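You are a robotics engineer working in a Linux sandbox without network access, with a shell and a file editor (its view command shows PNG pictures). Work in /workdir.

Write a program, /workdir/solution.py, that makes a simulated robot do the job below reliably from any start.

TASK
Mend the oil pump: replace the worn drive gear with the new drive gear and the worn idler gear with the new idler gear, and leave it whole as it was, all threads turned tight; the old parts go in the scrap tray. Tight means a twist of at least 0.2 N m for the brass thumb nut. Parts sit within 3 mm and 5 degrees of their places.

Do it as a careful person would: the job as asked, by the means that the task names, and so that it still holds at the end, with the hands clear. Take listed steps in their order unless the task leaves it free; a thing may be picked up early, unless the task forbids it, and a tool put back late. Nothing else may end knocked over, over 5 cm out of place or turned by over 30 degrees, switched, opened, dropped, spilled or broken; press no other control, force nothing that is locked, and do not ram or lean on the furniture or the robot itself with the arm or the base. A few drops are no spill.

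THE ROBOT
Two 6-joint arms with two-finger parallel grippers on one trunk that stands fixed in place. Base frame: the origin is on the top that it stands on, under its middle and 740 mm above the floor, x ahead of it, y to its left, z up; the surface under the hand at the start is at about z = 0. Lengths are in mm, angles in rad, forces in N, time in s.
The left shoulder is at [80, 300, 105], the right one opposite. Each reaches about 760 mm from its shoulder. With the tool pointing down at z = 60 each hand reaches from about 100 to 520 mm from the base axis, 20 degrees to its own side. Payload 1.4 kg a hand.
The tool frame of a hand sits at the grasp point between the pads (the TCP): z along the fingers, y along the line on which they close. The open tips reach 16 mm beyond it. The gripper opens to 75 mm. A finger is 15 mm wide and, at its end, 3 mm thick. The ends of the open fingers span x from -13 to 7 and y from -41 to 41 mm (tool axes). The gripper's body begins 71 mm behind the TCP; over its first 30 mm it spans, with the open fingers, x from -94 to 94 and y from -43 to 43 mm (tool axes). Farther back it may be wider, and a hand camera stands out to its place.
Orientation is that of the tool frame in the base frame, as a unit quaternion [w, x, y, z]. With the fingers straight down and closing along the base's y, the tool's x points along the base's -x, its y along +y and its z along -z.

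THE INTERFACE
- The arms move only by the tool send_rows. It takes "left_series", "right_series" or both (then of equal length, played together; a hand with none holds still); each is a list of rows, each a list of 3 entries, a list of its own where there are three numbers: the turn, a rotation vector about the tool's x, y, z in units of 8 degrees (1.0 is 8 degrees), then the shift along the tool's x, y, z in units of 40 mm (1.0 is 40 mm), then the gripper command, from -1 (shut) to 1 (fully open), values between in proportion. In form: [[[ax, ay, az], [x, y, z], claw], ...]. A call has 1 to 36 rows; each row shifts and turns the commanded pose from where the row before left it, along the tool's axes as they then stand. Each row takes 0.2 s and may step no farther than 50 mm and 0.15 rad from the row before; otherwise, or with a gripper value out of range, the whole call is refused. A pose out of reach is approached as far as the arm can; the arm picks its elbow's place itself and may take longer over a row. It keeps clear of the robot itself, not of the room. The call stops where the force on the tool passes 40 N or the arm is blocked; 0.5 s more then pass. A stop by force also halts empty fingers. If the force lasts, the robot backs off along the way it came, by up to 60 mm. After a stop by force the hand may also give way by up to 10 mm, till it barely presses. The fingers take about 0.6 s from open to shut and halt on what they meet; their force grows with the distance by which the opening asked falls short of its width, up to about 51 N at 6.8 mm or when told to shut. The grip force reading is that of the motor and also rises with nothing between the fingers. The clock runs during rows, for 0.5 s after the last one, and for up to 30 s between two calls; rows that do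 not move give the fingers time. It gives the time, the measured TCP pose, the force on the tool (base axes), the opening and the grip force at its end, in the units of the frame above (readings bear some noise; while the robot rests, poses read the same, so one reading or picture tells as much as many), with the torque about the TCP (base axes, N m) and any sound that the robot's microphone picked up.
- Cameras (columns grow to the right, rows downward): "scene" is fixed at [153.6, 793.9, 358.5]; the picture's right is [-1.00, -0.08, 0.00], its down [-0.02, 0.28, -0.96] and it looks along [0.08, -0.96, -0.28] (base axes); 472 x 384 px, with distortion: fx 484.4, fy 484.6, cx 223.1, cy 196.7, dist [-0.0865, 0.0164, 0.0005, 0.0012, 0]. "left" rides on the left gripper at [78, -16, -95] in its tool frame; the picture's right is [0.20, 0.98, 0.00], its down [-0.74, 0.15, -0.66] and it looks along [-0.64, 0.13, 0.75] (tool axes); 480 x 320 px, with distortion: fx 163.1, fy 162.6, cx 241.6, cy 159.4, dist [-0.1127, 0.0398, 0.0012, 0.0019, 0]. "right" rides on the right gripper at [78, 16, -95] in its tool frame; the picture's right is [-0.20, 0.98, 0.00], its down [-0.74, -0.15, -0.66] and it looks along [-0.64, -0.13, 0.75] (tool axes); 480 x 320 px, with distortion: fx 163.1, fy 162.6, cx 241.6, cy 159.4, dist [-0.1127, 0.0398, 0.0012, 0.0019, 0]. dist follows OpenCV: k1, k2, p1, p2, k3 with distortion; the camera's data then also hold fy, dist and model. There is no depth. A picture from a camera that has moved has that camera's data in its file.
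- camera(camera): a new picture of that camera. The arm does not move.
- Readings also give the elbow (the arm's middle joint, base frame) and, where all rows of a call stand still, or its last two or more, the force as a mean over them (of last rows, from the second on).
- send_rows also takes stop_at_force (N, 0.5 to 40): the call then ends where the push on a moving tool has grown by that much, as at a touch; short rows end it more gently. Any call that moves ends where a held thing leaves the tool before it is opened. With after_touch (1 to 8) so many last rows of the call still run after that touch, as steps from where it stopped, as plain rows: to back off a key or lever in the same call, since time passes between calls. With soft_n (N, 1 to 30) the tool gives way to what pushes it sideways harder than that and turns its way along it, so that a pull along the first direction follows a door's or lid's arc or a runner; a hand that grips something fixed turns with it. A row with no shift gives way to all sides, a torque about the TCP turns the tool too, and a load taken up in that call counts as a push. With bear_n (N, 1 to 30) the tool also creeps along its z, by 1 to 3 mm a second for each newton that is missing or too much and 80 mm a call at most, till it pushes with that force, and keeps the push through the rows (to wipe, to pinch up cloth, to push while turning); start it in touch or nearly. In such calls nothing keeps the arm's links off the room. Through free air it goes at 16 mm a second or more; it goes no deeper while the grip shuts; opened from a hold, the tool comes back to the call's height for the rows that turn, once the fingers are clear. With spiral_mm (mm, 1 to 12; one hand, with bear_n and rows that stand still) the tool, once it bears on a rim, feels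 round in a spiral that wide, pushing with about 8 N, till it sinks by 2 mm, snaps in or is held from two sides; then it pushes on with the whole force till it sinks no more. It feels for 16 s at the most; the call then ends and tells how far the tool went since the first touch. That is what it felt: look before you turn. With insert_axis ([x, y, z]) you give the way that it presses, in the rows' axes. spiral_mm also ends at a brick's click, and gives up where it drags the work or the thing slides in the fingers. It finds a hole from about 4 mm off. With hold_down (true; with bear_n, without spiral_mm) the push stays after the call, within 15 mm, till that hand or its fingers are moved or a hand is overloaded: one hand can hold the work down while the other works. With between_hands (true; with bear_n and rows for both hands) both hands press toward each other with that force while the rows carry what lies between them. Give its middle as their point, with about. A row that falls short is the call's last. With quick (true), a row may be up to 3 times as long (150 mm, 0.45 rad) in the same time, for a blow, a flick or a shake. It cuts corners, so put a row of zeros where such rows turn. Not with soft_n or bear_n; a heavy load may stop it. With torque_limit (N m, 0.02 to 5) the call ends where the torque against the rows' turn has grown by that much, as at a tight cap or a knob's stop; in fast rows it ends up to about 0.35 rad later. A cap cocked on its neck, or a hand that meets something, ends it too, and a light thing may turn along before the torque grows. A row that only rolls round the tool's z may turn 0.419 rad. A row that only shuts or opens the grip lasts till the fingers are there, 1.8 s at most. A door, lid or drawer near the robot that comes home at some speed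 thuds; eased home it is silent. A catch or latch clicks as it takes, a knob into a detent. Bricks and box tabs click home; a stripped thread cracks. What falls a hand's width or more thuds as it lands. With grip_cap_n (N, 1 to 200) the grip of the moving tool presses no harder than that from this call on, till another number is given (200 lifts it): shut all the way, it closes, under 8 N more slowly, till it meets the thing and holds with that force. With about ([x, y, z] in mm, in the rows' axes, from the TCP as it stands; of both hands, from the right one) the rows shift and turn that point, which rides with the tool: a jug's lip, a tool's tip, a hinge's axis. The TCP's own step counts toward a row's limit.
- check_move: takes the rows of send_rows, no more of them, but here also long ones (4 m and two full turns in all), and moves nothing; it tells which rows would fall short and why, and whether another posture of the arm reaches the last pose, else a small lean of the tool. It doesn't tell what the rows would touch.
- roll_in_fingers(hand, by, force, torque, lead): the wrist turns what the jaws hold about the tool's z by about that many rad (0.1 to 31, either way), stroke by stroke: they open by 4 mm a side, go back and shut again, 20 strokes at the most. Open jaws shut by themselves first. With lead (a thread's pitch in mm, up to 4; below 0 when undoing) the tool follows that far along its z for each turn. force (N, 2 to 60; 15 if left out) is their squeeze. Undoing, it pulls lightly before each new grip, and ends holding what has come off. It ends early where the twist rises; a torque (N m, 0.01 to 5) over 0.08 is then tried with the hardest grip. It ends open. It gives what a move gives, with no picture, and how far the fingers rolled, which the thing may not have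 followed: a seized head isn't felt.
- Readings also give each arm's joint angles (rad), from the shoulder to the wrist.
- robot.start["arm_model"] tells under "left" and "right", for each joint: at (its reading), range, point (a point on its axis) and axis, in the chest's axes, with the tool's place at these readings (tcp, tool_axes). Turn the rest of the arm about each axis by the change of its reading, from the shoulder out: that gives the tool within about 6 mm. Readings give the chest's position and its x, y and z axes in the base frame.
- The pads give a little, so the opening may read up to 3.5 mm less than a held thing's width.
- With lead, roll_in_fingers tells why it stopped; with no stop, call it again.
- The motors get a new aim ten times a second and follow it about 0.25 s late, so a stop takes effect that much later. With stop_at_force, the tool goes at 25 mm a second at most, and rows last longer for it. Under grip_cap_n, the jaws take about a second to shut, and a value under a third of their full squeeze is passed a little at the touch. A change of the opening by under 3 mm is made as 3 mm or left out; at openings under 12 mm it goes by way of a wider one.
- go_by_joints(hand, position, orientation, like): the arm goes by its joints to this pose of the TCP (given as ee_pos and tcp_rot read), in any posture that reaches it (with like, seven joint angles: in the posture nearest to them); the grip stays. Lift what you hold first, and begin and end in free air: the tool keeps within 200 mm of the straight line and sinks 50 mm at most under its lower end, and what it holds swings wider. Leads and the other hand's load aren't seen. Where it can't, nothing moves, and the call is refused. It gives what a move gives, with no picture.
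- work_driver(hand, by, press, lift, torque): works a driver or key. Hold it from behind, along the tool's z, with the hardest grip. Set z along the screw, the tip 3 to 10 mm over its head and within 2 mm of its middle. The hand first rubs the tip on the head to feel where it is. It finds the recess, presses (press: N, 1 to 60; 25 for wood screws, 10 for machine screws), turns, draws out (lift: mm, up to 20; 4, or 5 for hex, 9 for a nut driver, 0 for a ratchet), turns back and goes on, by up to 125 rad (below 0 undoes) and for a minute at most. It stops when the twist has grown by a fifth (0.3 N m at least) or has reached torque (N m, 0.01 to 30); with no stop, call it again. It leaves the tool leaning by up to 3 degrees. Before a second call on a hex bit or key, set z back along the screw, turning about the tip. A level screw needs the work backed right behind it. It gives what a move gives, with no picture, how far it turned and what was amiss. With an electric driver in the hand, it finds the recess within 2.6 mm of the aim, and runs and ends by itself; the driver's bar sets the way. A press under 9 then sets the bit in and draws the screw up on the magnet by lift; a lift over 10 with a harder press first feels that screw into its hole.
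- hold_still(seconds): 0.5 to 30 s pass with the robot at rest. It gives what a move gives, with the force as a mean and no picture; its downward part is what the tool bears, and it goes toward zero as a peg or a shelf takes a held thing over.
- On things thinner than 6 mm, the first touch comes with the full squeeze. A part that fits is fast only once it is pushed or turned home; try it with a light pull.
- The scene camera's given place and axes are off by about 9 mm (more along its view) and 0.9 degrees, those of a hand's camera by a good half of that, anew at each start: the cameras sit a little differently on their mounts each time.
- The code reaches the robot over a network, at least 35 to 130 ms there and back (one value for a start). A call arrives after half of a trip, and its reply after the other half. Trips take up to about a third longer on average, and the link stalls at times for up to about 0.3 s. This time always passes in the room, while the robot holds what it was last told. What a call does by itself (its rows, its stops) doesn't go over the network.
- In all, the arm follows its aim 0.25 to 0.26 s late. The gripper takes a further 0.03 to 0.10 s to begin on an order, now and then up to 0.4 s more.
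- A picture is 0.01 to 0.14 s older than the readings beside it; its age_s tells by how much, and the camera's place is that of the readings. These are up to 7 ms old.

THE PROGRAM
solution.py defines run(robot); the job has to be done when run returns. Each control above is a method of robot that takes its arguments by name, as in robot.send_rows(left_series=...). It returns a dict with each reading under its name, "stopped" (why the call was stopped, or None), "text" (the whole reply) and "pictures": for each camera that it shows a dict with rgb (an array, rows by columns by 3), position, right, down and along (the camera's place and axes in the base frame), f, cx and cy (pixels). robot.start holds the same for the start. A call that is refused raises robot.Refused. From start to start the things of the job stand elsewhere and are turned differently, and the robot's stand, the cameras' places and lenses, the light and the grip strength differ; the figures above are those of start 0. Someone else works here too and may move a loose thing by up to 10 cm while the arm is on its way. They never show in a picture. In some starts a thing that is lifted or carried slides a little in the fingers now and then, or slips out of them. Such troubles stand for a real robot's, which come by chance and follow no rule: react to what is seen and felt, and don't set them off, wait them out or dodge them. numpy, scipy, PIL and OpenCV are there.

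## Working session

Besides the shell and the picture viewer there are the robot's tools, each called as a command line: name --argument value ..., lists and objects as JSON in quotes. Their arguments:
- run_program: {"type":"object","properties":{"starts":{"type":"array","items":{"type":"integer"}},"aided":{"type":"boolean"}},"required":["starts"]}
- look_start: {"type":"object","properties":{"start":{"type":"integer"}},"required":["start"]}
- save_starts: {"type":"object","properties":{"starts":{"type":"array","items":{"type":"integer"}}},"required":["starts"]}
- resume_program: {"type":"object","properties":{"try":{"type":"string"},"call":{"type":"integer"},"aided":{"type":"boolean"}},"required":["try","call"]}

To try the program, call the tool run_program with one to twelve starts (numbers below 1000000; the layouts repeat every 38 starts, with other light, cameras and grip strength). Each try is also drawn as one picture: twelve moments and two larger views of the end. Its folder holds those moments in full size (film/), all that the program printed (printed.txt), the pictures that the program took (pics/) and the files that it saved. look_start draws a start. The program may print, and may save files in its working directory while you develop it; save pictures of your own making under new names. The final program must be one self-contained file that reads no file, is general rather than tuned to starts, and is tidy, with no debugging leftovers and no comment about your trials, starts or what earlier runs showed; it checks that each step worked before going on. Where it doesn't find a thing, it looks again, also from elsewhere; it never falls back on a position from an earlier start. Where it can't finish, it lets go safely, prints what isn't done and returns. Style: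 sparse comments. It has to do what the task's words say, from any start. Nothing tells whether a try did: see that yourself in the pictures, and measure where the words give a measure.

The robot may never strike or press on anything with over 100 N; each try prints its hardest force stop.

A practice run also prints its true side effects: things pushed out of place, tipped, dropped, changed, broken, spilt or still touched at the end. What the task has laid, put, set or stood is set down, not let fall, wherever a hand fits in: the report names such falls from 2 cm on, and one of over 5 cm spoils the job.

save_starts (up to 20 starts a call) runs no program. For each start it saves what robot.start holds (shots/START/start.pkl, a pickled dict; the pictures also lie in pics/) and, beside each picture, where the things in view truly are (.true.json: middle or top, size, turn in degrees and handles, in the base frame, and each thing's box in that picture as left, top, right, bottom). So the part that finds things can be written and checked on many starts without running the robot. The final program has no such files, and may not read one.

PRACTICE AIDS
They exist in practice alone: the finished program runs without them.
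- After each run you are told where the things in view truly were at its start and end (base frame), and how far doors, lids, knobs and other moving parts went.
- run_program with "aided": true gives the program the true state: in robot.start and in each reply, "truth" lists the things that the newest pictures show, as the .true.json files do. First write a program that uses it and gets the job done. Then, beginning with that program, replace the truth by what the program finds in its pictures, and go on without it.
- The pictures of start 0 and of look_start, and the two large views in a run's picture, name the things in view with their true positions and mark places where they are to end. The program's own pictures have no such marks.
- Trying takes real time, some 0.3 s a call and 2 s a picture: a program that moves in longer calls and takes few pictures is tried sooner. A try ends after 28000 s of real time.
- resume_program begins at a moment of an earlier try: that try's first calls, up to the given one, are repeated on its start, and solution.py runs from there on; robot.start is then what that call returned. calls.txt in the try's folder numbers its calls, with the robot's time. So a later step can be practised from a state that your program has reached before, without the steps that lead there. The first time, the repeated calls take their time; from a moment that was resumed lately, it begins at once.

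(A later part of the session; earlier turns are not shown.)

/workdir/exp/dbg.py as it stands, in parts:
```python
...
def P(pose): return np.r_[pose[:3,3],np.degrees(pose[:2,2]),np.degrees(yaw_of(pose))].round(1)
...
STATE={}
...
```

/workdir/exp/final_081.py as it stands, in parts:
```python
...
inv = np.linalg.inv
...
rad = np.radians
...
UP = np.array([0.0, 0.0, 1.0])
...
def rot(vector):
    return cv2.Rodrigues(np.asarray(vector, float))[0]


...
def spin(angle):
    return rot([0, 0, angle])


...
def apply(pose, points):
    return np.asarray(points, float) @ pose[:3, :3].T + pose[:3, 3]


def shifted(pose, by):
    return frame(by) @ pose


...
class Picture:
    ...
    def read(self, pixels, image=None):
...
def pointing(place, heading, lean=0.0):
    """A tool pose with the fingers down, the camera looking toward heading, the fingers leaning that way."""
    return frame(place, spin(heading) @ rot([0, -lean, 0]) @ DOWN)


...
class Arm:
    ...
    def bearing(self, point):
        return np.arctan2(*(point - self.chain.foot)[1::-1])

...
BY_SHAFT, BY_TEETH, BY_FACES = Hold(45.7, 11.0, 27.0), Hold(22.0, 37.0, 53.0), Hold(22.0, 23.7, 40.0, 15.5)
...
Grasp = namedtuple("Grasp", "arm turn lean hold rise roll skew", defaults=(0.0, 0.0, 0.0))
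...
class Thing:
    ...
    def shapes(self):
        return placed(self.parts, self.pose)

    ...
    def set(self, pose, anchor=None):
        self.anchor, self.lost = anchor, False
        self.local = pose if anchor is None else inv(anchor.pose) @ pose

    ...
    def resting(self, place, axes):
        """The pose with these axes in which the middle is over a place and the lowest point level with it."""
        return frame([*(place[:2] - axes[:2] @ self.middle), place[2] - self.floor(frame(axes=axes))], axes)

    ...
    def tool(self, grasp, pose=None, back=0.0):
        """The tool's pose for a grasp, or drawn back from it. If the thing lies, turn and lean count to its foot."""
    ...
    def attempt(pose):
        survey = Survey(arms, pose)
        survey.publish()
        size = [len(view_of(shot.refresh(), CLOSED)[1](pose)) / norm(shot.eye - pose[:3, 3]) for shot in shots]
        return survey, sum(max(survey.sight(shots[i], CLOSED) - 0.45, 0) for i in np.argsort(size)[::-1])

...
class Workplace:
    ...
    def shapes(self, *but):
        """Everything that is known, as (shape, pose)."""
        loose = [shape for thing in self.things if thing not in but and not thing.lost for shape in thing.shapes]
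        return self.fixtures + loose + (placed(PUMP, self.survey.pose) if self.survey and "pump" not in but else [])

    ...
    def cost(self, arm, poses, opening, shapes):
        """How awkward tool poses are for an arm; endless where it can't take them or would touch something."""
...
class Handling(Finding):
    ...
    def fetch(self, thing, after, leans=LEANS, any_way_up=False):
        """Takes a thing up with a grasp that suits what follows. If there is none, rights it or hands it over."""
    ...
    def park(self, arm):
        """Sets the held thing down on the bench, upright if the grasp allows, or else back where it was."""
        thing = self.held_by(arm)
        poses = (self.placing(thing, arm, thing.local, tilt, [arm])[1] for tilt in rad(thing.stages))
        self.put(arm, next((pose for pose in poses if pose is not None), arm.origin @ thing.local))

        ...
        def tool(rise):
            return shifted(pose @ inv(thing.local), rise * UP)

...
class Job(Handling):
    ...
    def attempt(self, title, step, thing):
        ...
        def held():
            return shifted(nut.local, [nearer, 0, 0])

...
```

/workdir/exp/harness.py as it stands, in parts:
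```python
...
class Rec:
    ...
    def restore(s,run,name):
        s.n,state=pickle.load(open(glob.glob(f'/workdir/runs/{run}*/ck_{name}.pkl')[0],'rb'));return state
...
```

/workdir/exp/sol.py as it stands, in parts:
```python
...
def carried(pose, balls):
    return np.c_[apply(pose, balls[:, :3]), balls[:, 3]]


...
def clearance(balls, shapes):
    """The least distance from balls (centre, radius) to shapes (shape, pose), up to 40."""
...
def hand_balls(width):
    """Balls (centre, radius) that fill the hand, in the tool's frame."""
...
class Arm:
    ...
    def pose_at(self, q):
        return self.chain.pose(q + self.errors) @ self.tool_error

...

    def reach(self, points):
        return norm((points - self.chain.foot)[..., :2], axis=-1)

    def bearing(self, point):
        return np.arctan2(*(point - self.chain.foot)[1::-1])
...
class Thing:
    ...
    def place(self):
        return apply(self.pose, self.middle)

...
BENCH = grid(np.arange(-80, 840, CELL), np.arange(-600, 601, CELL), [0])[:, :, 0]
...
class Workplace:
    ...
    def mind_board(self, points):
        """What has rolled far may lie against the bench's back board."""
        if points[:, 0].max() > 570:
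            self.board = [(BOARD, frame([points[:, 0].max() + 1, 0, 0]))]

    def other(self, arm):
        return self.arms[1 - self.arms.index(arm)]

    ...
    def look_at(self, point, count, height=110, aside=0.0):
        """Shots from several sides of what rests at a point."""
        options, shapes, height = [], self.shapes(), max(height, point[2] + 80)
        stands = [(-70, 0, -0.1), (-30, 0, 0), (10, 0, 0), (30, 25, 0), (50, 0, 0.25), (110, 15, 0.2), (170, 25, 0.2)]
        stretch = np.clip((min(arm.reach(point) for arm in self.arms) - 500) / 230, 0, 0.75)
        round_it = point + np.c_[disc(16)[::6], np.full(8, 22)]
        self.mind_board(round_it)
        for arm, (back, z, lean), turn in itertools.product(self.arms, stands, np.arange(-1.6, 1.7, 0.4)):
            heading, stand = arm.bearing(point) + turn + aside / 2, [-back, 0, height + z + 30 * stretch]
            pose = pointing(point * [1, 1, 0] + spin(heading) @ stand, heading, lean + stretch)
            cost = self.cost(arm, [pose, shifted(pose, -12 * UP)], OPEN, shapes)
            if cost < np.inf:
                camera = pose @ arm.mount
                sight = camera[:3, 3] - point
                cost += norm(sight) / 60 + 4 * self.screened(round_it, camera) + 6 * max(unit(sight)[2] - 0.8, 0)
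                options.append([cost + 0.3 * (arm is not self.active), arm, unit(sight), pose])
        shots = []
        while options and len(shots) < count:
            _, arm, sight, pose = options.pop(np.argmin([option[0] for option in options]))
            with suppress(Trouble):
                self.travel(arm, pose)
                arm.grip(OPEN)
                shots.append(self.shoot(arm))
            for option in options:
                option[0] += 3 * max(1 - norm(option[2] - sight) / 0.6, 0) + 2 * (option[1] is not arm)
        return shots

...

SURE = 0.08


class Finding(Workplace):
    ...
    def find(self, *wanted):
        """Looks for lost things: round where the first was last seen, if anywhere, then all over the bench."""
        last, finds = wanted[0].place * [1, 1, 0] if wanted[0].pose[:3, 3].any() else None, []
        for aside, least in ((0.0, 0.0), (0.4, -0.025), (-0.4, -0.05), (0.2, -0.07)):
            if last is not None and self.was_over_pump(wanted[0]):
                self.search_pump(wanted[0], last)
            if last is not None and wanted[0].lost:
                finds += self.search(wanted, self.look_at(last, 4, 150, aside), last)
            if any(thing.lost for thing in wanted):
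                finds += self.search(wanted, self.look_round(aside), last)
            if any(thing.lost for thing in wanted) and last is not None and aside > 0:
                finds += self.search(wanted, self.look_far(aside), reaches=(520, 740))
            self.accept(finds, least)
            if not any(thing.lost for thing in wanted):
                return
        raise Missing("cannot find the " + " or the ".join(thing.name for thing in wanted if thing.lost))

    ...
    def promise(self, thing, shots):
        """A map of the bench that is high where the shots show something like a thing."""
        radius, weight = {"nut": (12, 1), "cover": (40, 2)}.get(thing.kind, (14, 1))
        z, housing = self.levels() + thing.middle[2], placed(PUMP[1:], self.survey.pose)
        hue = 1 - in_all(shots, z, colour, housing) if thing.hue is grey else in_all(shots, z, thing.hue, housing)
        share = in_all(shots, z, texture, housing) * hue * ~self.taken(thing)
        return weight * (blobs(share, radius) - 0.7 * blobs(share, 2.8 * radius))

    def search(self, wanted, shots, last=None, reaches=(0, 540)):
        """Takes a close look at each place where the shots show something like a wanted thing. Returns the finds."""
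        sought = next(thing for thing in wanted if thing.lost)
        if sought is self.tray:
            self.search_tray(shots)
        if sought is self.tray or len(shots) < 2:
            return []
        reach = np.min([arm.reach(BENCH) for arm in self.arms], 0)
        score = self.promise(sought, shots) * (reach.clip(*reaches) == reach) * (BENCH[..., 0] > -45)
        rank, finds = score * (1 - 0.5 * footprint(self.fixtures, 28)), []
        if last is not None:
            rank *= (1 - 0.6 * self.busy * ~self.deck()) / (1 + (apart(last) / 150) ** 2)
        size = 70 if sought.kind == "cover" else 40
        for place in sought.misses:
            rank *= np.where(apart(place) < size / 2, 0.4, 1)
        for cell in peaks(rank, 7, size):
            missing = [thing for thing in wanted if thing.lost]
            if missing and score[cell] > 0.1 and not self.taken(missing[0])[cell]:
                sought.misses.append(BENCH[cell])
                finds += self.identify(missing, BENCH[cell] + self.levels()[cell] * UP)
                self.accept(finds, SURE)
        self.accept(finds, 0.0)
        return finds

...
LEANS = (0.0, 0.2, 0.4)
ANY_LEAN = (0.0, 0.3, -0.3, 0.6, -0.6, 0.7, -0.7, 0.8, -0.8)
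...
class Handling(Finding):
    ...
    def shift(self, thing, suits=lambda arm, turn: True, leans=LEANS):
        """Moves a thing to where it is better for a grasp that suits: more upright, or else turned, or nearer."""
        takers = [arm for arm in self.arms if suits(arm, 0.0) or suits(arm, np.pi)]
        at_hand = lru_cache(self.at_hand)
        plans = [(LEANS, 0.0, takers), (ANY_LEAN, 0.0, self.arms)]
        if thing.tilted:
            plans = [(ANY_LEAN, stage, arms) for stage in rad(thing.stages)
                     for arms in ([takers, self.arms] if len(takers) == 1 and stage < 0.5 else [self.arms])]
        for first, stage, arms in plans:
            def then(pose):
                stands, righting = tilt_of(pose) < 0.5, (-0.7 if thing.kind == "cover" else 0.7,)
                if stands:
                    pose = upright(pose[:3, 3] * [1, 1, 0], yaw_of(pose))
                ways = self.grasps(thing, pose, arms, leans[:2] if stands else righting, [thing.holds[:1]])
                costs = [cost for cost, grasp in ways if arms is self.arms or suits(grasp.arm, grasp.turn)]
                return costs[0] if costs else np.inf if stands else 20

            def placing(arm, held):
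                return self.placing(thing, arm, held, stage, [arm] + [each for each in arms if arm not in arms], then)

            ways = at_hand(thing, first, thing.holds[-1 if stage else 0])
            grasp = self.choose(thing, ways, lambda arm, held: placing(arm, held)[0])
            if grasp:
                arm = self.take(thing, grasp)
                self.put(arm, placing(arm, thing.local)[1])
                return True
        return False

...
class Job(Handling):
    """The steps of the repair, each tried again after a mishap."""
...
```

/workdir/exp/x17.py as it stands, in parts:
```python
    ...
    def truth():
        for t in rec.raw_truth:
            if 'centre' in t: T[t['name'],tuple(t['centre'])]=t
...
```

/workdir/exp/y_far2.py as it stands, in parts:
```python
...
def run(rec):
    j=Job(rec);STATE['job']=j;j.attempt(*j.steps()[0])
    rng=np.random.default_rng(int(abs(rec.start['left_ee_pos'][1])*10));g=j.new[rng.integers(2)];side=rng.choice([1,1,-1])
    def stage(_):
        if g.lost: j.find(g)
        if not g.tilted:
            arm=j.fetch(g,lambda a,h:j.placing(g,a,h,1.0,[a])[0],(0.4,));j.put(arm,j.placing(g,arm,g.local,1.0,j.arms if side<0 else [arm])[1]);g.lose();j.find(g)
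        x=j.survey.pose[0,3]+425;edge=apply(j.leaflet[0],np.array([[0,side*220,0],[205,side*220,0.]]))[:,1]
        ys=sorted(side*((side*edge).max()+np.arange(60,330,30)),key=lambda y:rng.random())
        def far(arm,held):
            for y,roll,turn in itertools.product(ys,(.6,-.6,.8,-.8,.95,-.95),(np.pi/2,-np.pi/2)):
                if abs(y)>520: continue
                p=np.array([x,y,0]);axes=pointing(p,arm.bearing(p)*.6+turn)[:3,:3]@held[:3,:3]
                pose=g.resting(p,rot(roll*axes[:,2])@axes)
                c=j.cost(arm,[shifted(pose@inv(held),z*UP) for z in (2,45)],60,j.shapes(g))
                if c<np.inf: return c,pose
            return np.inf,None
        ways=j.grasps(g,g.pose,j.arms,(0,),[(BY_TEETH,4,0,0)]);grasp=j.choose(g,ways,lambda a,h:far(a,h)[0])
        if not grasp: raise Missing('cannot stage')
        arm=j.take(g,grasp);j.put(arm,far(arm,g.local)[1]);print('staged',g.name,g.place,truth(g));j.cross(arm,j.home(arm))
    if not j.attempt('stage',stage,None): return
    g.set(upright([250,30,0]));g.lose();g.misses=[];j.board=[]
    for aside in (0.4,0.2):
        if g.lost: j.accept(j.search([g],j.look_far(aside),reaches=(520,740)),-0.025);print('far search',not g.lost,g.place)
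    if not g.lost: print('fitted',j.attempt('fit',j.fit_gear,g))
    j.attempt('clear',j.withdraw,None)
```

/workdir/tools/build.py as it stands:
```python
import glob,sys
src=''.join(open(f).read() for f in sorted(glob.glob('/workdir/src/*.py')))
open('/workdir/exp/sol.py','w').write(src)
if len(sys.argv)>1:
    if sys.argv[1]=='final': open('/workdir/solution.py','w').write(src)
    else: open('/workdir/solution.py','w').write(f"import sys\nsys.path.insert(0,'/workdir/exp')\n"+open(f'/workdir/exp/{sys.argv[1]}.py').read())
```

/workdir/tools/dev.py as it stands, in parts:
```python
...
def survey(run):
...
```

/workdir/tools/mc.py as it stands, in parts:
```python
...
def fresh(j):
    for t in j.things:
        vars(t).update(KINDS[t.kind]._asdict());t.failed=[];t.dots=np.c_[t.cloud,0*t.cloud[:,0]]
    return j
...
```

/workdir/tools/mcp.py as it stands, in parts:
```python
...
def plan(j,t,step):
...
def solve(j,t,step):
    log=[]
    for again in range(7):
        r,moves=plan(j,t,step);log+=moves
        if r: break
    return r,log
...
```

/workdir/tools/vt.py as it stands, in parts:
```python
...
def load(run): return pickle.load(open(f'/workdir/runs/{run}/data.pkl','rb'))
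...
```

```bash
cd /workdir; cp exp/final_081.py solution.py; grep -n "PRINT\|FOUND\|choose\|  sight\|STOP" runs/087_start2/log.txt | cut -c1-190 | sed -n 5,32p
python3 - <<'E'
s=open('/workdir/exp/y_far2.py').read()
s=s.replace("(np.pi/2,-np.pi/2)):","(0,np.pi)):").replace("[(BY_TEETH,4,0,0)]","[(BY_FACES,0,0,np.pi/2)]").replace("60,j.shapes(g))","52,j.shapes(g))")
s=s.replace("print('fitted',j.attempt('fit',j.fit_gear,g))","print('back',j.attempt('fit',lambda g:j.park(j.fetch(g,lambda a,h:0)),g),P(g.pose),truth(g))")
open('/workdir/exp/y_far2.py','w').write(s)
E
cd tools; python3 - <<'E'
from mcp import *
for k in range(10):
  j=load(f'087_start{k}',1);g=j.new[0];out=[]
  for side in (1,-1):
    g.set(g.resting(np.array([380,side*300.,0]),spin(np.pi/2)@rot([0,rad(90),0])))
    x=j.survey.pose[0,3]+425;edge=apply(j.leaflet[0],np.array([[0,side*220,0],[205,side*220,0.]]))[:,1]
    ys=side*((side*edge).max()+np.arange(60,330,30));arm=j.arms[int(side<0)];held=inv(g.tool(Grasp(arm,0,0,BY_FACES,0,0,np.pi/2)))@g.pose;ok=set()
    for y,roll,turn in itertools.product(ys,(.6,-.6,.8,-.8,.95,-.95),(0,np.pi)):
        if abs(y)>520: continue
        p=np.array([x,y,0]);axes=pointing(p,arm.bearing(p)*.6+turn)[:3,:3]@held[:3,:3]
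        pose=g.resting(p,rot(roll*axes[:,2])@axes)
        if j.cost(arm,[shifted(pose@inv(held),z*UP) for z in (2,45)],52,j.shapes(g))<np.inf: ok.add(round(y))
    out.append(sorted(ok))
  print(k,round(x),out)
E
```

```text
16:[113 242]    STOP left [ 71.7 144.6  86.8  20.5  -8.7 -23.4] [ 0.7 -0.7 -1.7] [0.02, 0.03, -0.03] left joints allow a turn about the tool's z of: [3.665, -0.698] | stopped in row 9 (left 
17:[114 243] PRINT Trying to stage: the new drive gear slipped out
20:[143 339]  FOUND [('new drive gear', array([ 74., 142.,  16.]), 2, 'NoneType', 'T[79.0, 140.0] z0.0 y31.0 t0')]
21:[155 345]  choose new drive gear ('left', np.float64(5.89), 0.4, 11, 0, 0, 0) 0.6s
22:[160 359]   sight #41 new drive gear 0.41 [ 77.6 138.5  -4.   -1.3   1.2  -2.7] d [ 2.6 -2.6  2.4] T[79.0, 140.0] z0.0 y31.0 t0
23:[163 361]   sight #42 new drive gear 0.48 [ 77.2 139.1  -3.6  -1.3   1.   -2.6] d [-0.3  0.6  0.4] T[79.0, 140.0] z0.0 y31.0 t0
24:[171 371]   sight #43 new drive gear 0.47 [ 77.2 140.4  -3.4  -1.2   0.9  -2.7] d [-0.1  1.3  0.2] T[79.0, 140.0] z0.0 y31.0 t0
52:[302 779]  FOUND [('new drive gear', array([126.,  80.,  23.]), 110, 'NoneType', 'T[138.0, 61.0] z-19.0 y77.0 t110')]
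53:[302 779]  choose new drive gear ('left', 3.14, 0, 37, 4, 0, 0) 9.4s
54:[306 814]   sight #86 new drive gear 0.06 0.04 0.08 [108.   89.7  30.7  48.2 -24.   -6.7] d [0. 0. 0.] T[138.0, 61.0] z-19.0 y77.0 t110
55:[306 814] PRINT Trying to stage: the new drive gear is not where it was
65:[348 942]  FOUND [('new drive gear', array([127.,  79.,  27.]), 110, 'NoneType', 'T[138.0, 61.0] z-19.0 y77.0 t110')]
66:[348 942]  choose new drive gear ('left', 3.14, 0, 37, 4, 0, 0) 6.6s
67:[352 976]   sight #100 new drive gear 0.08 0.08 0.10 [108.5  88.4  34.7  48.3 -23.6  -7.3] d [0. 0. 0.] T[138.0, 61.0] z-19.0 y77.0 t110
68:[352 976] PRINT Trying to stage: the new drive gear is not where it was
93:[434 1238]  FOUND [('new drive gear', array([131.,  69.,  17.]), 109, 'NoneType', 'T[138.0, 61.0] z-19.0 y77.0 t110')]
94:[434 1238]  choose new drive gear None 5.4s
95:[434 1238] PRINT Trying to stage: cannot stage
0 696 [[283, 313, 343, 373, 403, 433, 463, 493], [-520, -490, -460, -430, -400, -370, -340, -310]]
1 692 [[357, 387, 417, 447, 477, 507], [-482, -452, -422, -392, -362, -332, -302, -272, -242]]
2 600 [[265, 295, 325, 355, 385, 415, 445, 475, 505], [-501, -471, -441, -411, -381, -351, -321]]
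3 646 [[304, 334, 364, 394, 424, 454, 484, 514], [-496, -466, -436, -406, -376, -346, -316, -286, -256]]
4 746 [[221, 251, 281, 311, 341, 371, 401, 431], [-425, -395, -365]]
5 746 [[181, 211, 241, 271, 301, 331, 361], []]
6 738 [[149, 179, 209, 239, 269, 299, 329], []]
7 589 [[289, 319, 349, 379, 409, 439, 469, 499], [-507, -477, -447, -417, -387, -357, -327, -297]]
8 695 [[177, 207, 237, 267, 297, 327, 357, 387, 417], [-499, -469, -439, -409]]
9 730 [[185, 215, 245, 275, 305, 335, 365, 395, 425], [-461, -431, -401]]
```

```bash
cd /workdir; python3 tools/build.py y_far2
```

```text
(no output)
```

run_program --starts '[0,1,3,4,5,6,7,8]' --aided true

```text
start 0: the program ran to its end; ended at 1292 s after 505 calls; force stops 0; side effects: none; picture: runs/088_start0/film.png
truly, at the start (base frame, mm): new drive gear middle [261.0, 268.0, 34.0], turned -5.0 degrees; new idler gear middle [192.0, -234.0, 25.0], turned -59.0 degrees; pump cover middle [270.0, -100.0, 79.0], turned -90.0 degrees; brass thumb nut middle [270.0, -38.0, 95.0], turned -90.0 degrees; brass thumb nut middle [270.0, -162.0, 95.0], turned -90.0 degrees; worn drive gear middle [270.0, -84.0, 69.0], turned -90.0 degrees; scrap tray middle [203.0, -424.0, 15.0], turned -101.0 degrees; leaflet middle [521.0, -12.0, 133.0], turned -102.0 degrees
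truly, at the end (base frame, mm): new drive gear middle [168.0, 32.0, 34.0], turned -133.0 degrees; new idler gear middle [192.0, -234.0, 25.0], turned -59.0 degrees; pump cover middle [270.0, -100.0, 79.0], turned -90.0 degrees; brass thumb nut middle [270.0, -38.0, 95.0], turned -90.0 degrees; scrap tray top [203.0, -424.0, 4.0], turned -101.0 degrees; scrap tray middle [203.0, -424.0, 15.0], turned -101.0 degrees; exhaust valve box middle [10.0, -500.0, 14.0], turned -96.0 degrees
staged new drive gear [699.99 313.59  19.02] T[724.0, 330.0] z-3.0 y1.0 t90
far search True [746.18 314.52  13.23]
Trying to fit: cannot reach the new drive gear
back True [ 169.7   29.9   -2.7   -0.1    1.  -132.9] T[168.0, 32.0] z0.0 y-133.0 t0

start 1: the program ran to its end; ended at 212 s after 103 calls; force stops 0; side effects: none; picture: runs/088_start1/film.png
truly, at the start (base frame, mm): new drive gear middle [348.0, 29.0, 34.0], turned -93.0 degrees; new idler gear middle [347.0, -171.0, 25.0], turned -96.0 degrees; pump cover middle [270.0, -100.0, 79.0], turned -90.0 degrees; brass thumb nut middle [270.0, -38.0, 95.0], turned -90.0 degrees; brass thumb nut middle [270.0, -162.0, 95.0], turned -90.0 degrees; worn drive gear middle [270.0, -84.0, 69.0], turned -90.0 degrees; scrap tray top [233.0, -331.0, 4.0], turned -60.0 degrees; scrap tray middle [233.0, -331.0, 15.0], turned -60.0 degrees; leaflet middle [545.0, 32.0, 133.0], turned -109.0 degrees
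truly, at the end (base frame, mm): new drive gear middle [348.0, 29.0, 34.0], turned -93.0 degrees; new idler gear middle [373.0, -267.0, 19.0], turned -155.0 degrees; pump cover middle [270.0, -100.0, 79.0], turned -90.0 degrees; brass thumb nut middle [270.0, -38.0, 95.0], turned -90.0 degrees; brass thumb nut middle [270.0, -162.0, 95.0], turned -90.0 degrees; worn drive gear middle [270.0, -84.0, 69.0], turned -90.0 degrees; scrap tray top [233.0, -331.0, 4.0], turned -60.0 degrees; scrap tray middle [233.0, -331.0, 15.0], turned -60.0 degrees; leaflet middle [545.0, 32.0, 133.0], turned -109.0 degrees
Trying to stage: cannot stage

start 3: the program ran to its end; ended at 315 s after 137 calls; force stops 0; side effects: none; picture: runs/088_start3/film.png
truly, at the start (base frame, mm): new drive gear middle [296.0, 327.0, 34.0], turned 125.0 degrees; new idler gear middle [44.0, 84.0, 25.0], turned 158.0 degrees; pump cover middle [220.0, -50.0, 79.0], turned -90.0 degrees; brass thumb nut middle [220.0, 12.0, 95.0], turned -90.0 degrees; brass thumb nut middle [220.0, -112.0, 95.0], turned -90.0 degrees; worn drive gear middle [220.0, -34.0, 69.0], turned -90.0 degrees; scrap tray top [356.0, -298.0, 4.0], turned -72.0 degrees; scrap tray middle [356.0, -298.0, 15.0], turned -72.0 degrees; leaflet middle [513.0, 37.0, 133.0], turned -90.0 degrees
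truly, at the end (base frame, mm): new drive gear middle [296.0, 327.0, 34.0], turned 125.0 degrees; new idler gear middle [183.0, 116.0, 18.0], turned -48.0 degrees; pump cover middle [220.0, -50.0, 79.0], turned -90.0 degrees; brass thumb nut middle [220.0, 12.0, 95.0], turned -90.0 degrees; brass thumb nut middle [220.0, -112.0, 95.0], turned -90.0 degrees; worn drive gear middle [220.0, -34.0, 69.0], turned -90.0 degrees; scrap tray top [356.0, -298.0, 4.0], turned -72.0 degrees; scrap tray middle [356.0, -298.0, 15.0], turned -72.0 degrees; exhaust valve box middle [-40.0, -450.0, 14.0], turned -96.0 degrees; leaflet middle [513.0, 37.0, 133.0], turned -90.0 degrees
Trying to stage: cannot stage

start 4: the program ran to its end; ended at 4567 s after 1652 calls; force stops 0; side effects: none; picture: runs/088_start4/film.png
truly, at the start (base frame, mm): new drive gear middle [445.0, -9.0, 34.0], turned -60.0 degrees; new idler gear middle [435.0, 191.0, 25.0], turned -113.0 degrees; pump cover middle [320.0, -150.0, 79.0], turned -90.0 degrees; brass thumb nut middle [320.0, -88.0, 95.0], turned -90.0 degrees; brass thumb nut middle [320.0, -212.0, 95.0], turned -90.0 degrees; worn drive gear middle [320.0, -134.0, 69.0], turned -90.0 degrees; scrap tray top [236.0, -354.0, 4.0], turned -88.0 degrees; scrap tray middle [236.0, -354.0, 15.0], turned -88.0 degrees; leaflet middle [616.0, -80.0, 133.0], turned -84.0 degrees; exhaust valve box middle [60.0, -550.0, 14.0], turned -96.0 degrees
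truly, at the end (base frame, mm): new drive gear middle [445.0, -9.0, 34.0], turned -60.0 degrees; new idler gear middle [745.0, -383.0, 19.0], turned 179.0 degrees; pump cover middle [320.0, -150.0, 79.0], turned -90.0 degrees; brass thumb nut middle [320.0, -88.0, 95.0], turned -90.0 degrees; brass thumb nut middle [320.0, -212.0, 95.0], turned -90.0 degrees; scrap tray top [236.0, -354.0, 4.0], turned -88.0 degrees; scrap tray middle [236.0, -354.0, 15.0], turned -88.0 degrees; exhaust valve box middle [60.0, -550.0, 14.0], turned -96.0 degrees
staged new idler gear [ 750.3  -366.94   22.84] T[745.0, -383.0] z0.0 y179.0 t90
far search True [ 761.82 -364.94   17.2 ]
Trying to fit: cannot reach the new idler gear
Trying to fit: cannot reach the new idler gear
Trying to fit: cannot reach the new idler gear
Trying to fit: the new idler gear needs another grasp
Trying to fit: cannot reach the new idler gear
Trying to fit: cannot reach the new idler gear
Trying to fit: cannot reach the new idler gear
Trying to fit: cannot reach the new idler gear
back False [ 748.  -346.7   24.     0.2  -57.3  -81.8] T[745.0, -383.0] z0.0 y179.0 t90

start 5: the program ran to its end; ended at 317 s after 136 calls; force stops 0; side effects: none; picture: runs/088_start5/film.png
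truly, at the start (base frame, mm): new drive gear middle [436.0, 199.0, 34.0], turned -85.0 degrees; new idler gear middle [208.0, -112.0, 25.0], turned 48.0 degrees; pump cover middle [320.0, -150.0, 79.0], turned -90.0 degrees; brass thumb nut middle [320.0, -88.0, 95.0], turned -90.0 degrees; brass thumb nut middle [320.0, -212.0, 95.0], turned -90.0 degrees; worn drive gear middle [320.0, -134.0, 69.0], turned -90.0 degrees; scrap tray top [252.0, -371.0, 4.0], turned -120.0 degrees; scrap tray middle [252.0, -371.0, 15.0], turned -120.0 degrees; leaflet middle [572.0, -133.0, 133.0], turned -70.0 degrees; exhaust valve box middle [60.0, -550.0, 14.0], turned -96.0 degrees
truly, at the end (base frame, mm): new drive gear middle [220.0, 56.0, 19.0], turned -60.0 degrees; new idler gear middle [208.0, -112.0, 25.0], turned 48.0 degrees; pump cover middle [320.0, -150.0, 79.0], turned -90.0 degrees; brass thumb nut middle [320.0, -88.0, 95.0], turned -90.0 degrees; brass thumb nut middle [320.0, -212.0, 95.0], turned -90.0 degrees; worn drive gear middle [320.0, -134.0, 69.0], turned -90.0 degrees; scrap tray top [252.0, -371.0, 4.0], turned -120.0 degrees; scrap tray middle [252.0, -371.0, 15.0], turned -120.0 degrees; exhaust valve box middle [60.0, -550.0, 14.0], turned -96.0 degrees; leaflet middle [572.0, -133.0, 133.0], turned -70.0 degrees
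Trying to stage: cannot stage

start 6: the program ran to its end; ended at 4833 s after 1624 calls; force stops 0; side effects: none; picture: runs/088_start6/film.png
truly, at the start (base frame, mm): new drive gear middle [214.0, 126.0, 34.0], turned -66.0 degrees; new idler gear middle [303.0, 17.0, 25.0], turned 162.0 degrees; pump cover middle [320.0, -150.0, 79.0], turned -90.0 degrees; brass thumb nut middle [320.0, -88.0, 95.0], turned -90.0 degrees; brass thumb nut middle [320.0, -212.0, 95.0], turned -90.0 degrees; worn drive gear middle [320.0, -134.0, 69.0], turned -90.0 degrees; scrap tray top [286.0, -469.0, 4.0], turned -113.0 degrees; leaflet middle [587.0, -204.0, 133.0], turned -111.0 degrees; scrap tray middle [286.0, -469.0, 15.0], turned -113.0 degrees; exhaust valve box middle [60.0, -550.0, 14.0], turned -96.0 degrees
truly, at the end (base frame, mm): new drive gear middle [791.0, 292.0, 19.0], turned -180.0 degrees; new idler gear middle [303.0, 17.0, 25.0], turned 162.0 degrees; pump cover middle [320.0, -150.0, 79.0], turned -90.0 degrees; brass thumb nut middle [320.0, -88.0, 95.0], turned -90.0 degrees; brass thumb nut middle [320.0, -212.0, 95.0], turned -90.0 degrees; worn drive gear middle [320.0, -134.0, 69.0], turned -90.0 degrees; scrap tray top [286.0, -469.0, 4.0], turned -113.0 degrees; scrap tray middle [286.0, -469.0, 15.0], turned -113.0 degrees; exhaust valve box middle [60.0, -550.0, 14.0], turned -96.0 degrees
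staged new drive gear [742.3  300.59  17.8 ] T[746.0, 292.0] z-4.0 y0.0 t90
far search True [728.92 307.27  22.91]
Trying to fit: the new drive gear needs another grasp
Trying to fit: cannot reach the new drive gear
Trying to fit: the new drive gear is not where it was
Trying to fit: cannot reach the new drive gear
Trying to fit: cannot reach the new drive gear
Trying to fit: cannot reach the new drive gear
Trying to fit: cannot reach the new drive gear
Trying to fit: cannot reach the new drive gear
back False [788.  316.7  14.8   0.3 -57.3 -73.4] T[791.0, 292.0] z-5.0 y-180.0 t90

start 7: the program ran to its end; ended at 473 s after 216 calls; force stops 0; side effects: none; picture: runs/088_start7/film.png
truly, at the start (base frame, mm): new drive gear middle [324.0, 87.0, 34.0], turned 92.0 degrees; new idler gear middle [97.0, 18.0, 25.0], turned 107.0 degrees; pump cover middle [170.0, -100.0, 79.0], turned -90.0 degrees; brass thumb nut middle [170.0, -38.0, 95.0], turned -90.0 degrees; brass thumb nut middle [170.0, -162.0, 95.0], turned -90.0 degrees; scrap tray top [255.0, -353.0, 4.0], turned -115.0 degrees; scrap tray middle [255.0, -353.0, 15.0], turned -115.0 degrees; leaflet middle [518.0, 8.0, 133.0], turned -98.0 degrees
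truly, at the end (base frame, mm): new drive gear middle [294.0, -188.0, 34.0], turned 127.0 degrees; new idler gear middle [97.0, 18.0, 25.0], turned 107.0 degrees; pump cover middle [170.0, -100.0, 79.0], turned -90.0 degrees; brass thumb nut middle [170.0, -38.0, 95.0], turned -90.0 degrees; brass thumb nut middle [170.0, -162.0, 95.0], turned -90.0 degrees; scrap tray top [255.0, -353.0, 4.0], turned -115.0 degrees; scrap tray middle [255.0, -353.0, 15.0], turned -115.0 degrees; exhaust valve box middle [-90.0, -500.0, 14.0], turned -96.0 degrees
staged new drive gear [ 595.35 -323.09   21.3 ] T[607.0, -325.0] z-5.0 y0.0 t90
far search True [ 601.1  -327.66   18.55]
Trying to fit: the new drive gear needs another grasp
back True [ 284.9 -193.2   -2.7   -1.1   -0.6  -17.8] T[294.0, -188.0] z0.0 y127.0 t0

start 8: the program ran to its end; ended at 225 s after 105 calls; force stops 0; side effects: none; picture: runs/088_start8/film.png
truly, at the start (base frame, mm): new drive gear middle [318.0, 149.0, 39.0], turned 36.0 degrees; new idler gear middle [305.0, -190.0, 33.0], turned -163.0 degrees; pump cover middle [270.0, -100.0, 79.0], turned -90.0 degrees; brass thumb nut middle [270.0, -38.0, 95.0], turned -90.0 degrees; brass thumb nut middle [270.0, -162.0, 95.0], turned -90.0 degrees; worn drive gear middle [270.0, -84.0, 69.0], turned -90.0 degrees; scrap tray top [227.0, -405.0, 4.0], turned -73.0 degrees; scrap tray middle [227.0, -405.0, 15.0], turned -73.0 degrees; leaflet middle [574.0, -116.0, 133.0], turned -78.0 degrees
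truly, at the end (base frame, mm): new drive gear middle [318.0, 149.0, 39.0], turned 36.0 degrees; new idler gear middle [331.0, -280.0, 18.0], turned -171.0 degrees; pump cover middle [270.0, -100.0, 79.0], turned -90.0 degrees; brass thumb nut middle [270.0, -38.0, 95.0], turned -90.0 degrees; brass thumb nut middle [270.0, -162.0, 95.0], turned -90.0 degrees; worn drive gear middle [270.0, -84.0, 69.0], turned -90.0 degrees; scrap tray top [227.0, -405.0, 4.0], turned -73.0 degrees; scrap tray middle [227.0, -405.0, 15.0], turned -73.0 degrees; leaflet middle [574.0, -116.0, 133.0], turned -78.0 degrees; exhaust valve box middle [10.0, -500.0, 14.0], turned -96.0 degrees
Trying to stage: cannot stage
```

```bash
cd /workdir; cp exp/final_081.py solution.py; for k in 6 4 0; do echo == $k; sed -n '/STEP fit/,$p' runs/088_start$k/log.txt | grep "PRINT\|FOUND\|choose.*(\|  sight\|STOP\|closed" | cut -c1-175 | head -$((k==6?17:9)); done
```

```text
== 6
[158 350]  choose new drive gear ('left', 3.14, -0.8, 24, 0, 0, 1.5707963267948966) 0.7s
[161 384]   sight #53 new drive gear 0.52 [734.9 326.8  20.9   5.3 -57.  -78. ] d [ 8.2 -2.4 -2.8] T[746.0, 292.0] z-4.0 y0.0 t90
[161 384] PRINT Trying to fit: the new drive gear needs another grasp
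[163 387] PRINT Trying to fit: cannot reach the new drive gear
[444 1214]  FOUND [('new drive gear', array([726., 306.,  22.]), 93, 'NoneType', 'T[746.0, 292.0] z-4.0 y0.0 t90')]
[444 1214]  choose new drive gear ('left', 3.14, 0.0, 37, 7, 0.7, 0) 2.0s
[447 1251]   sight #151 new drive gear 0.23 0.17 0.26 [732.8 328.1  25.4   5.4 -56.9 -87.4] d [8.6 0.5 2.2] T[746.0, 292.0] z-4.0 y0.0 t90
[450 1254]   sight #152 new drive gear 0.21 0.23 0.21 [734.  329.5  24.7   6.2 -56.9 -78.6] d [ 1.3  1.4 -0.6] T[746.0, 292.0] z-4.0 y0.0 t90
[460 1268]   sight #153 new drive gear 0.02 0.02 0.02 [734.  329.5  24.7   6.2 -56.9 -78.6] d [0. 0. 0.] T[791.0, 292.0] z-5.0 y-180.0 t90
[460 1268] PRINT Trying to fit: the new drive gear is not where it was
[730 2064]  FOUND [('new drive gear', array([793., 299.,  15.]), 91, 'NoneType', 'T[791.0, 292.0] z-5.0 y-180.0 t90')]
[730 2064] PRINT Trying to fit: cannot reach the new drive gear
[964 2727]  FOUND [('new drive gear', array([792., 299.,  14.]), 90, 'NoneType', 'T[791.0, 292.0] z-5.0 y-180.0 t90')]
[964 2727] PRINT Trying to fit: cannot reach the new drive gear
[1201 3491]  FOUND [('new drive gear', array([795., 298.,  13.]), 91, 'NoneType', 'T[791.0, 292.0] z-5.0 y-180.0 t90')]
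[1201 3491] PRINT Trying to fit: cannot reach the new drive gear
[1411 4142]  FOUND [('new drive gear', array([796., 297.,  13.]), 91, 'NoneType', 'T[791.0, 292.0] z-5.0 y-180.0 t90')]
== 4
[177 390] PRINT Trying to fit: cannot reach the new idler gear
[434 1102]  FOUND [('new idler gear', array([ 756., -367.,   14.]), 92, 'NoneType', 'T[745.0, -383.0] z0.0 y179.0 t90')]
[434 1102] PRINT Trying to fit: cannot reach the new idler gear
[673 1747]  FOUND [('new idler gear', array([ 737., -369.,   23.]), 88, 'NoneType', 'T[745.0, -383.0] z0.0 y179.0 t90')]
[673 1747] PRINT Trying to fit: cannot reach the new idler gear
[914 2402]  FOUND [('new idler gear', array([ 735., -368.,   27.]), 88, 'NoneType', 'T[745.0, -383.0] z0.0 y179.0 t90')]
[914 2402]  choose new idler gear ('right', 0.0, 0.3, 37, 7, 0.7, 0) 0.4s
[920 2447]   sight #325 new idler gear 0.18 0.48 [ 746.3 -347.1   19.3    0.4  -57.3  -55.6] d [10.3 -0.6 -7.4] T[745.0, -383.0] z0.0 y179.0 t90
[920 2447] PRINT Trying to fit: the new idler gear needs another grasp
== 0
[161 344] PRINT Trying to fit: cannot reach the new drive gear
[400 1078]  FOUND [('new drive gear', array([733., 315.,  20.]), 91, 'NoneType', 'T[724.0, 330.0] z-3.0 y1.0 t90')]
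[400 1078]  choose new drive gear ('left', 0.0, 0.8, 24, 0, 0, 1.5707963267948966) 0.4s
[403 1113]   sight #138 new drive gear 0.59 [730.1 292.3  20.7   0.5  57.3 115.8] d [-3.  -0.6  0.3] T[724.0, 330.0] z-3.0 y1.0 t90
[406 1115]   sight #139 new drive gear 0.62 [730.2 292.9  20.6   0.3  57.3 115.4] d [ 0.1  0.7 -0. ] T[724.0, 330.0] z-3.0 y1.0 t90
[412 1122]   sight #140 new drive gear 0.57 [729.3 292.   18.7   0.   57.3 112.3] d [-0.8 -0.9 -2. ] T[723.0, 330.0] z-5.0 y0.0 t90
[413 1124]  closed new drive gear 23.7 [ 0.2 -1.8 15.7]
[444 1191]  FOUND [('new drive gear', array([156.,  -6.,  15.]), 92, 'NoneType', 'T[161.0, 7.0] z-5.0 y160.0 t90')]
[444 1191]  choose new drive gear ('left', 0.0, 0.7, 11, 0, 0, 0) 1.5s
```

```bash
cd /workdir; python3 - <<'E'
def sub(f,a,b):
    p=f'/workdir/src/{f}.py';s=open(p).read();assert s.count(a)==1,(f,a,s.count(a));open(p,'w').write(s.replace(a,b))
sub('g_shop','''    def other(self, arm):''','''    def reach(self, points):
        return np.min([arm.reach(points) for arm in self.arms], 0)

    def other(self, arm):''')
sub('g_shop','(min(arm.reach(point) for arm in self.arms) - 500)','(self.reach(point) - 500)')
sub('h_finding','''        reach = np.min([arm.reach(BENCH) for arm in self.arms], 0)
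        score = self.promise(sought, shots) * (reach.clip(*reaches) == reach) * (BENCH[..., 0] > -45)
''','''        reach = self.reach(BENCH)
        score = self.promise(sought, shots) * (reach.clip(*reaches) == reach) * (BENCH[..., 0] > -45)
''')
sub('h_finding','''                finds += self.search(wanted, self.look_at(last, 4, 150, aside), last)
''','''                reaches = 0, max(self.reach(last) + 80, NEAR[1])
                finds += self.search(wanted, self.look_at(last, 4, 150, aside), last, reaches)
''')
sub('h_finding','reaches=(520, 740))','reaches=FAR)')
sub('h_finding','reaches=(0, 540)):','reaches=NEAR):')
sub('h_finding','SURE = 0.08\n','SURE = 0.08\nNEAR, FAR = (0, 540), (520, 740)  # ranges of reach\n')
sub('i_handling','''        plans = [(LEANS, 0.0, takers), (ANY_LEAN, 0.0, self.arms)]
        if thing.tilted:
            plans = [(ANY_LEAN, stage''','''        any_lean = ANY_LEAN + ((0.92, -0.92) if self.reach(thing.place) > 620 else ())
        plans = [(LEANS, 0.0, takers), (any_lean, 0.0, self.arms)]
        if thing.tilted:
            plans = [(any_lean, stage''')
E
python3 tools/build.py; awk 'length>120' exp/sol.py; grep "STEP fit" runs/088_start[46]/log.txt
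cd tools; python3 - <<'E'
from mcp import *
for k in (4,6):
  for x in (740,755,770,785):
    j=load(f'088_start{k}',2);g=[t for t in j.new if t.place[0]>600][0]
    g.set(shifted(g.pose,[x-g.place[0],0,19-g.place[2]]));j.mind_board(apply(g.pose,g.cloud))
    print(k,x,plan(j,g,lambda g:j.fetch(g,lambda a,h:0)))
E
cd ..; cat > exp/y_far3.py <<'E'
from dbg import *
Job.TRIES=5
@guarded
def run(rec):
    t=rec.start['time_s'];run=min([(390,'088_start4'),(350,'088_start6')],key=lambda p:abs(p[0]-t))[1]
    run='088_start4' if rec.start['right_ee_pos'][0]>rec.start['left_ee_pos'][0] else '088_start6'
    j=rec.restore(run,2);STATE['job']=j;rec.last=rec.start;g=[t for t in j.new if t.place[0]>600][0]
    print('back',j.attempt('fit',lambda g:j.park(j.fetch(g,lambda a,h:0)),g),P(g.pose),truth(g));j.attempt('clear',j.withdraw,None)
E
python3 tools/build.py y_far3
```

```text
runs/088_start4/log.txt:[177 390] STEP fit
runs/088_start6/log.txt:[158 350] STEP fit
4 740 (False, ['x'])
4 755 (False, ['x'])
4 770 (False, ['x'])
4 785 (False, ['x'])
6 740 (False, ['x'])
6 755 (False, ['x'])
6 770 (False, ['x'])
6 785 (False, ['x'])
```

```bash
cd /workdir/tools; python3 - <<'E'
from mcp import *
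j=load('088_start6',2);g=j.new[0];a=j.arms[0]
for x in (740,770):
  g.set(shifted(g.pose,[x-g.place[0],0,19-g.place[2]]));j.mind_board(apply(g.pose,g.cloud))
  for lean in (.8,.86,.92,1.0):
    for back in (3,22):
        T=g.tool(Grasp(a,np.pi,-lean,BY_FACES,0,0,np.pi/2),back=back);q=a.solve(T);m=gap(a.pose_at(q),T);b=carried(T,hand_balls(40))
        print(x,lean,back,T[:3,3],'miss',norm(m[:3]).round(1),'q2',q[2].round(2),'floor',(b[:,2]-b[:,3]).min().round(1),'board',round(clearance(b,j.board),1),'own',round(clearance(carried(T,hand_balls(28)),g.shapes),1))
E
```

```text
740 0.8 3 [722.1 305.4  36.7] miss 0.0 q2 0.22 floor 22.1 board 18.6 own 1.8
740 0.8 22 [714.7 304.7  54.2] miss 0.0 q2 0.33 floor 39.6 board 29.5 own 9.1
740 0.86 3 [721.1 305.3  35.6] miss 0.0 q2 0.67 floor 19.2 board 22.9 own 1.9
740 0.86 22 [713.3 304.5  52.9] miss 0.0 q2 0.72 floor 36.5 board 30.8 own 8.9
740 0.92 3 [720.3 305.2  34.5] miss 0.0 q2 0.87 floor 9.6 board 23.4 own 1.9
740 0.92 22 [711.9 304.4  51.5] miss 0.0 q2 0.92 floor 26.6 board 31.8 own 8.8
740 1.0 3 [719.2 305.1  32.9] miss 0.0 q2 1.06 floor -3.4 board 24.0 own 1.9
740 1.0 22 [710.1 304.2  49.6] miss 0.0 q2 1.11 floor 13.3 board 33.1 own 8.5
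770 0.8 3 [752.1 305.4  36.7] miss 14.9 q2 0.36 floor 22.1 board 18.6 own 1.8
770 0.8 22 [744.7 304.7  54.2] miss 6.9 q2 0.1 floor 39.6 board 29.5 own 9.1
770 0.86 3 [751.1 305.3  35.6] miss 9.4 q2 0.37 floor 19.2 board 22.9 own 1.9
770 0.86 22 [743.3 304.5  52.9] miss 7.7 q2 0.36 floor 36.5 board 30.8 own 8.9
770 0.92 3 [750.3 305.2  34.5] miss 0.0 q2 0.24 floor 9.6 board 23.4 own 1.9
770 0.92 22 [741.9 304.4  51.5] miss 0.0 q2 0.4 floor 26.6 board 31.8 own 8.8
770 1.0 3 [749.2 305.1  32.9] miss 0.0 q2 0.71 floor -3.4 board 24.0 own 1.9
770 1.0 22 [740.1 304.2  49.6] miss 0.0 q2 0.79 floor 13.3 board 33.1 own 8.5
```

```bash
cd /workdir; sed -i 's/(0.92, -0.92)/(0.94, -0.94)/' src/i_handling.py; sed -i "s/^    print('back'/    for t in j.things: vars(t).update(KINDS[t.kind]._asdict())\n    print('back'/; /t=rec.start\['time_s'\]/d" exp/y_far3.py; python3 tools/build.py y_far3; cd tools; python3 - <<'E'
from mcp import *
for k in (4,6):
  for x in (740,755,770,785):
    j=fresh(load(f'088_start{k}',2));g=[t for t in j.new if t.place[0]>600][0]
    g.set(shifted(g.pose,[x-g.place[0],0,19-g.place[2]]));j.mind_board(apply(g.pose,g.cloud))
    print(k,x,plan(j,g,lambda g:j.fetch(g,lambda a,h:0)))
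E
```

```text
4 740 (True, ['Ir24/-0.94/0', '->88', 'Ir11/0.6/0', '->0', 'Ir11/0.0/0'])
4 755 (True, ['Ir24/-0.94/0', '->88', 'Ir11/0.6/0', '->0', 'Ir11/0.0/0'])
4 770 (False, ['x'])
4 785 (False, ['x'])
6 740 (True, ['Dl24/-0.94/0', '->88', 'Dr11/0.8/0', '->0', 'Dr11/0.0/0'])
6 755 (True, ['Dl24/-0.94/0', '->88', 'Dr11/0.8/0', '->0', 'Dr11/0.0/0'])
6 770 (False, ['x'])
6 785 (False, ['x'])
```

resume_program --try "088_start4" --call 177 --aided true

```text
start 4: the program ran to its end; ended at 774 s after 99 calls; force stops 0; side effects: none; picture: runs/089_start4/film.png
truly, at the start (base frame, mm): new drive gear middle [445.0, -9.0, 34.0], turned -60.0 degrees; new idler gear middle [435.0, 191.0, 25.0], turned -113.0 degrees; pump cover middle [320.0, -150.0, 79.0], turned -90.0 degrees; brass thumb nut middle [320.0, -88.0, 95.0], turned -90.0 degrees; brass thumb nut middle [320.0, -212.0, 95.0], turned -90.0 degrees; worn drive gear middle [320.0, -134.0, 69.0], turned -90.0 degrees; scrap tray top [236.0, -354.0, 4.0], turned -88.0 degrees; scrap tray middle [236.0, -354.0, 15.0], turned -88.0 degrees; leaflet middle [616.0, -80.0, 133.0], turned -84.0 degrees; exhaust valve box middle [60.0, -550.0, 14.0], turned -96.0 degrees
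truly, at the end (base frame, mm): new drive gear middle [445.0, -9.0, 34.0], turned -60.0 degrees; new idler gear middle [778.0, -384.0, 19.0], turned 178.0 degrees; pump cover middle [320.0, -150.0, 79.0], turned -90.0 degrees; brass thumb nut middle [320.0, -88.0, 95.0], turned -90.0 degrees; brass thumb nut middle [320.0, -212.0, 95.0], turned -90.0 degrees; scrap tray top [236.0, -354.0, 4.0], turned -88.0 degrees; scrap tray middle [236.0, -354.0, 15.0], turned -88.0 degrees; exhaust valve box middle [60.0, -550.0, 14.0], turned -96.0 degrees
Trying to fit: the fingers did not close on the new idler gear
Trying to fit: cannot reach the new idler gear
Trying to fit: cannot reach the new idler gear
Trying to fit: cannot reach the new idler gear
Trying to fit: cannot reach the new idler gear
back False [ 795.8 -350.4   19.7   -3.9  -57.2  -79.1] T[778.0, -384.0] z-2.0 y178.0 t90
```

resume_program --try "088_start6" --call 158 --aided true

```text
start 6: the program ran to its end; ended at 692 s after 111 calls; force stops 0; side effects: none; picture: runs/090_start6/film.png
truly, at the start (base frame, mm): new drive gear middle [214.0, 126.0, 34.0], turned -66.0 degrees; new idler gear middle [303.0, 17.0, 25.0], turned 162.0 degrees; pump cover middle [320.0, -150.0, 79.0], turned -90.0 degrees; brass thumb nut middle [320.0, -88.0, 95.0], turned -90.0 degrees; brass thumb nut middle [320.0, -212.0, 95.0], turned -90.0 degrees; worn drive gear middle [320.0, -134.0, 69.0], turned -90.0 degrees; scrap tray top [286.0, -469.0, 4.0], turned -113.0 degrees; leaflet middle [587.0, -204.0, 133.0], turned -111.0 degrees; scrap tray middle [286.0, -469.0, 15.0], turned -113.0 degrees; exhaust valve box middle [60.0, -550.0, 14.0], turned -96.0 degrees
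truly, at the end (base frame, mm): new drive gear middle [779.0, 292.0, 19.0], turned -180.0 degrees; new idler gear middle [303.0, 17.0, 25.0], turned 162.0 degrees; pump cover middle [320.0, -150.0, 79.0], turned -90.0 degrees; brass thumb nut middle [320.0, -88.0, 95.0], turned -90.0 degrees; brass thumb nut middle [320.0, -212.0, 95.0], turned -90.0 degrees; worn drive gear middle [320.0, -134.0, 69.0], turned -90.0 degrees; scrap tray top [286.0, -469.0, 4.0], turned -113.0 degrees; scrap tray middle [286.0, -469.0, 15.0], turned -113.0 degrees; exhaust valve box middle [60.0, -550.0, 14.0], turned -96.0 degrees
Trying to fit: the new drive gear is not where it was
Trying to fit: cannot reach the new drive gear
Trying to fit: cannot reach the new drive gear
Trying to fit: cannot reach the new drive gear
Trying to fit: cannot reach the new drive gear
back False [779.1 324.7  16.1  -2.9 -57.2 -81.9] T[779.0, 292.0] z-6.0 y-180.0 t90
```

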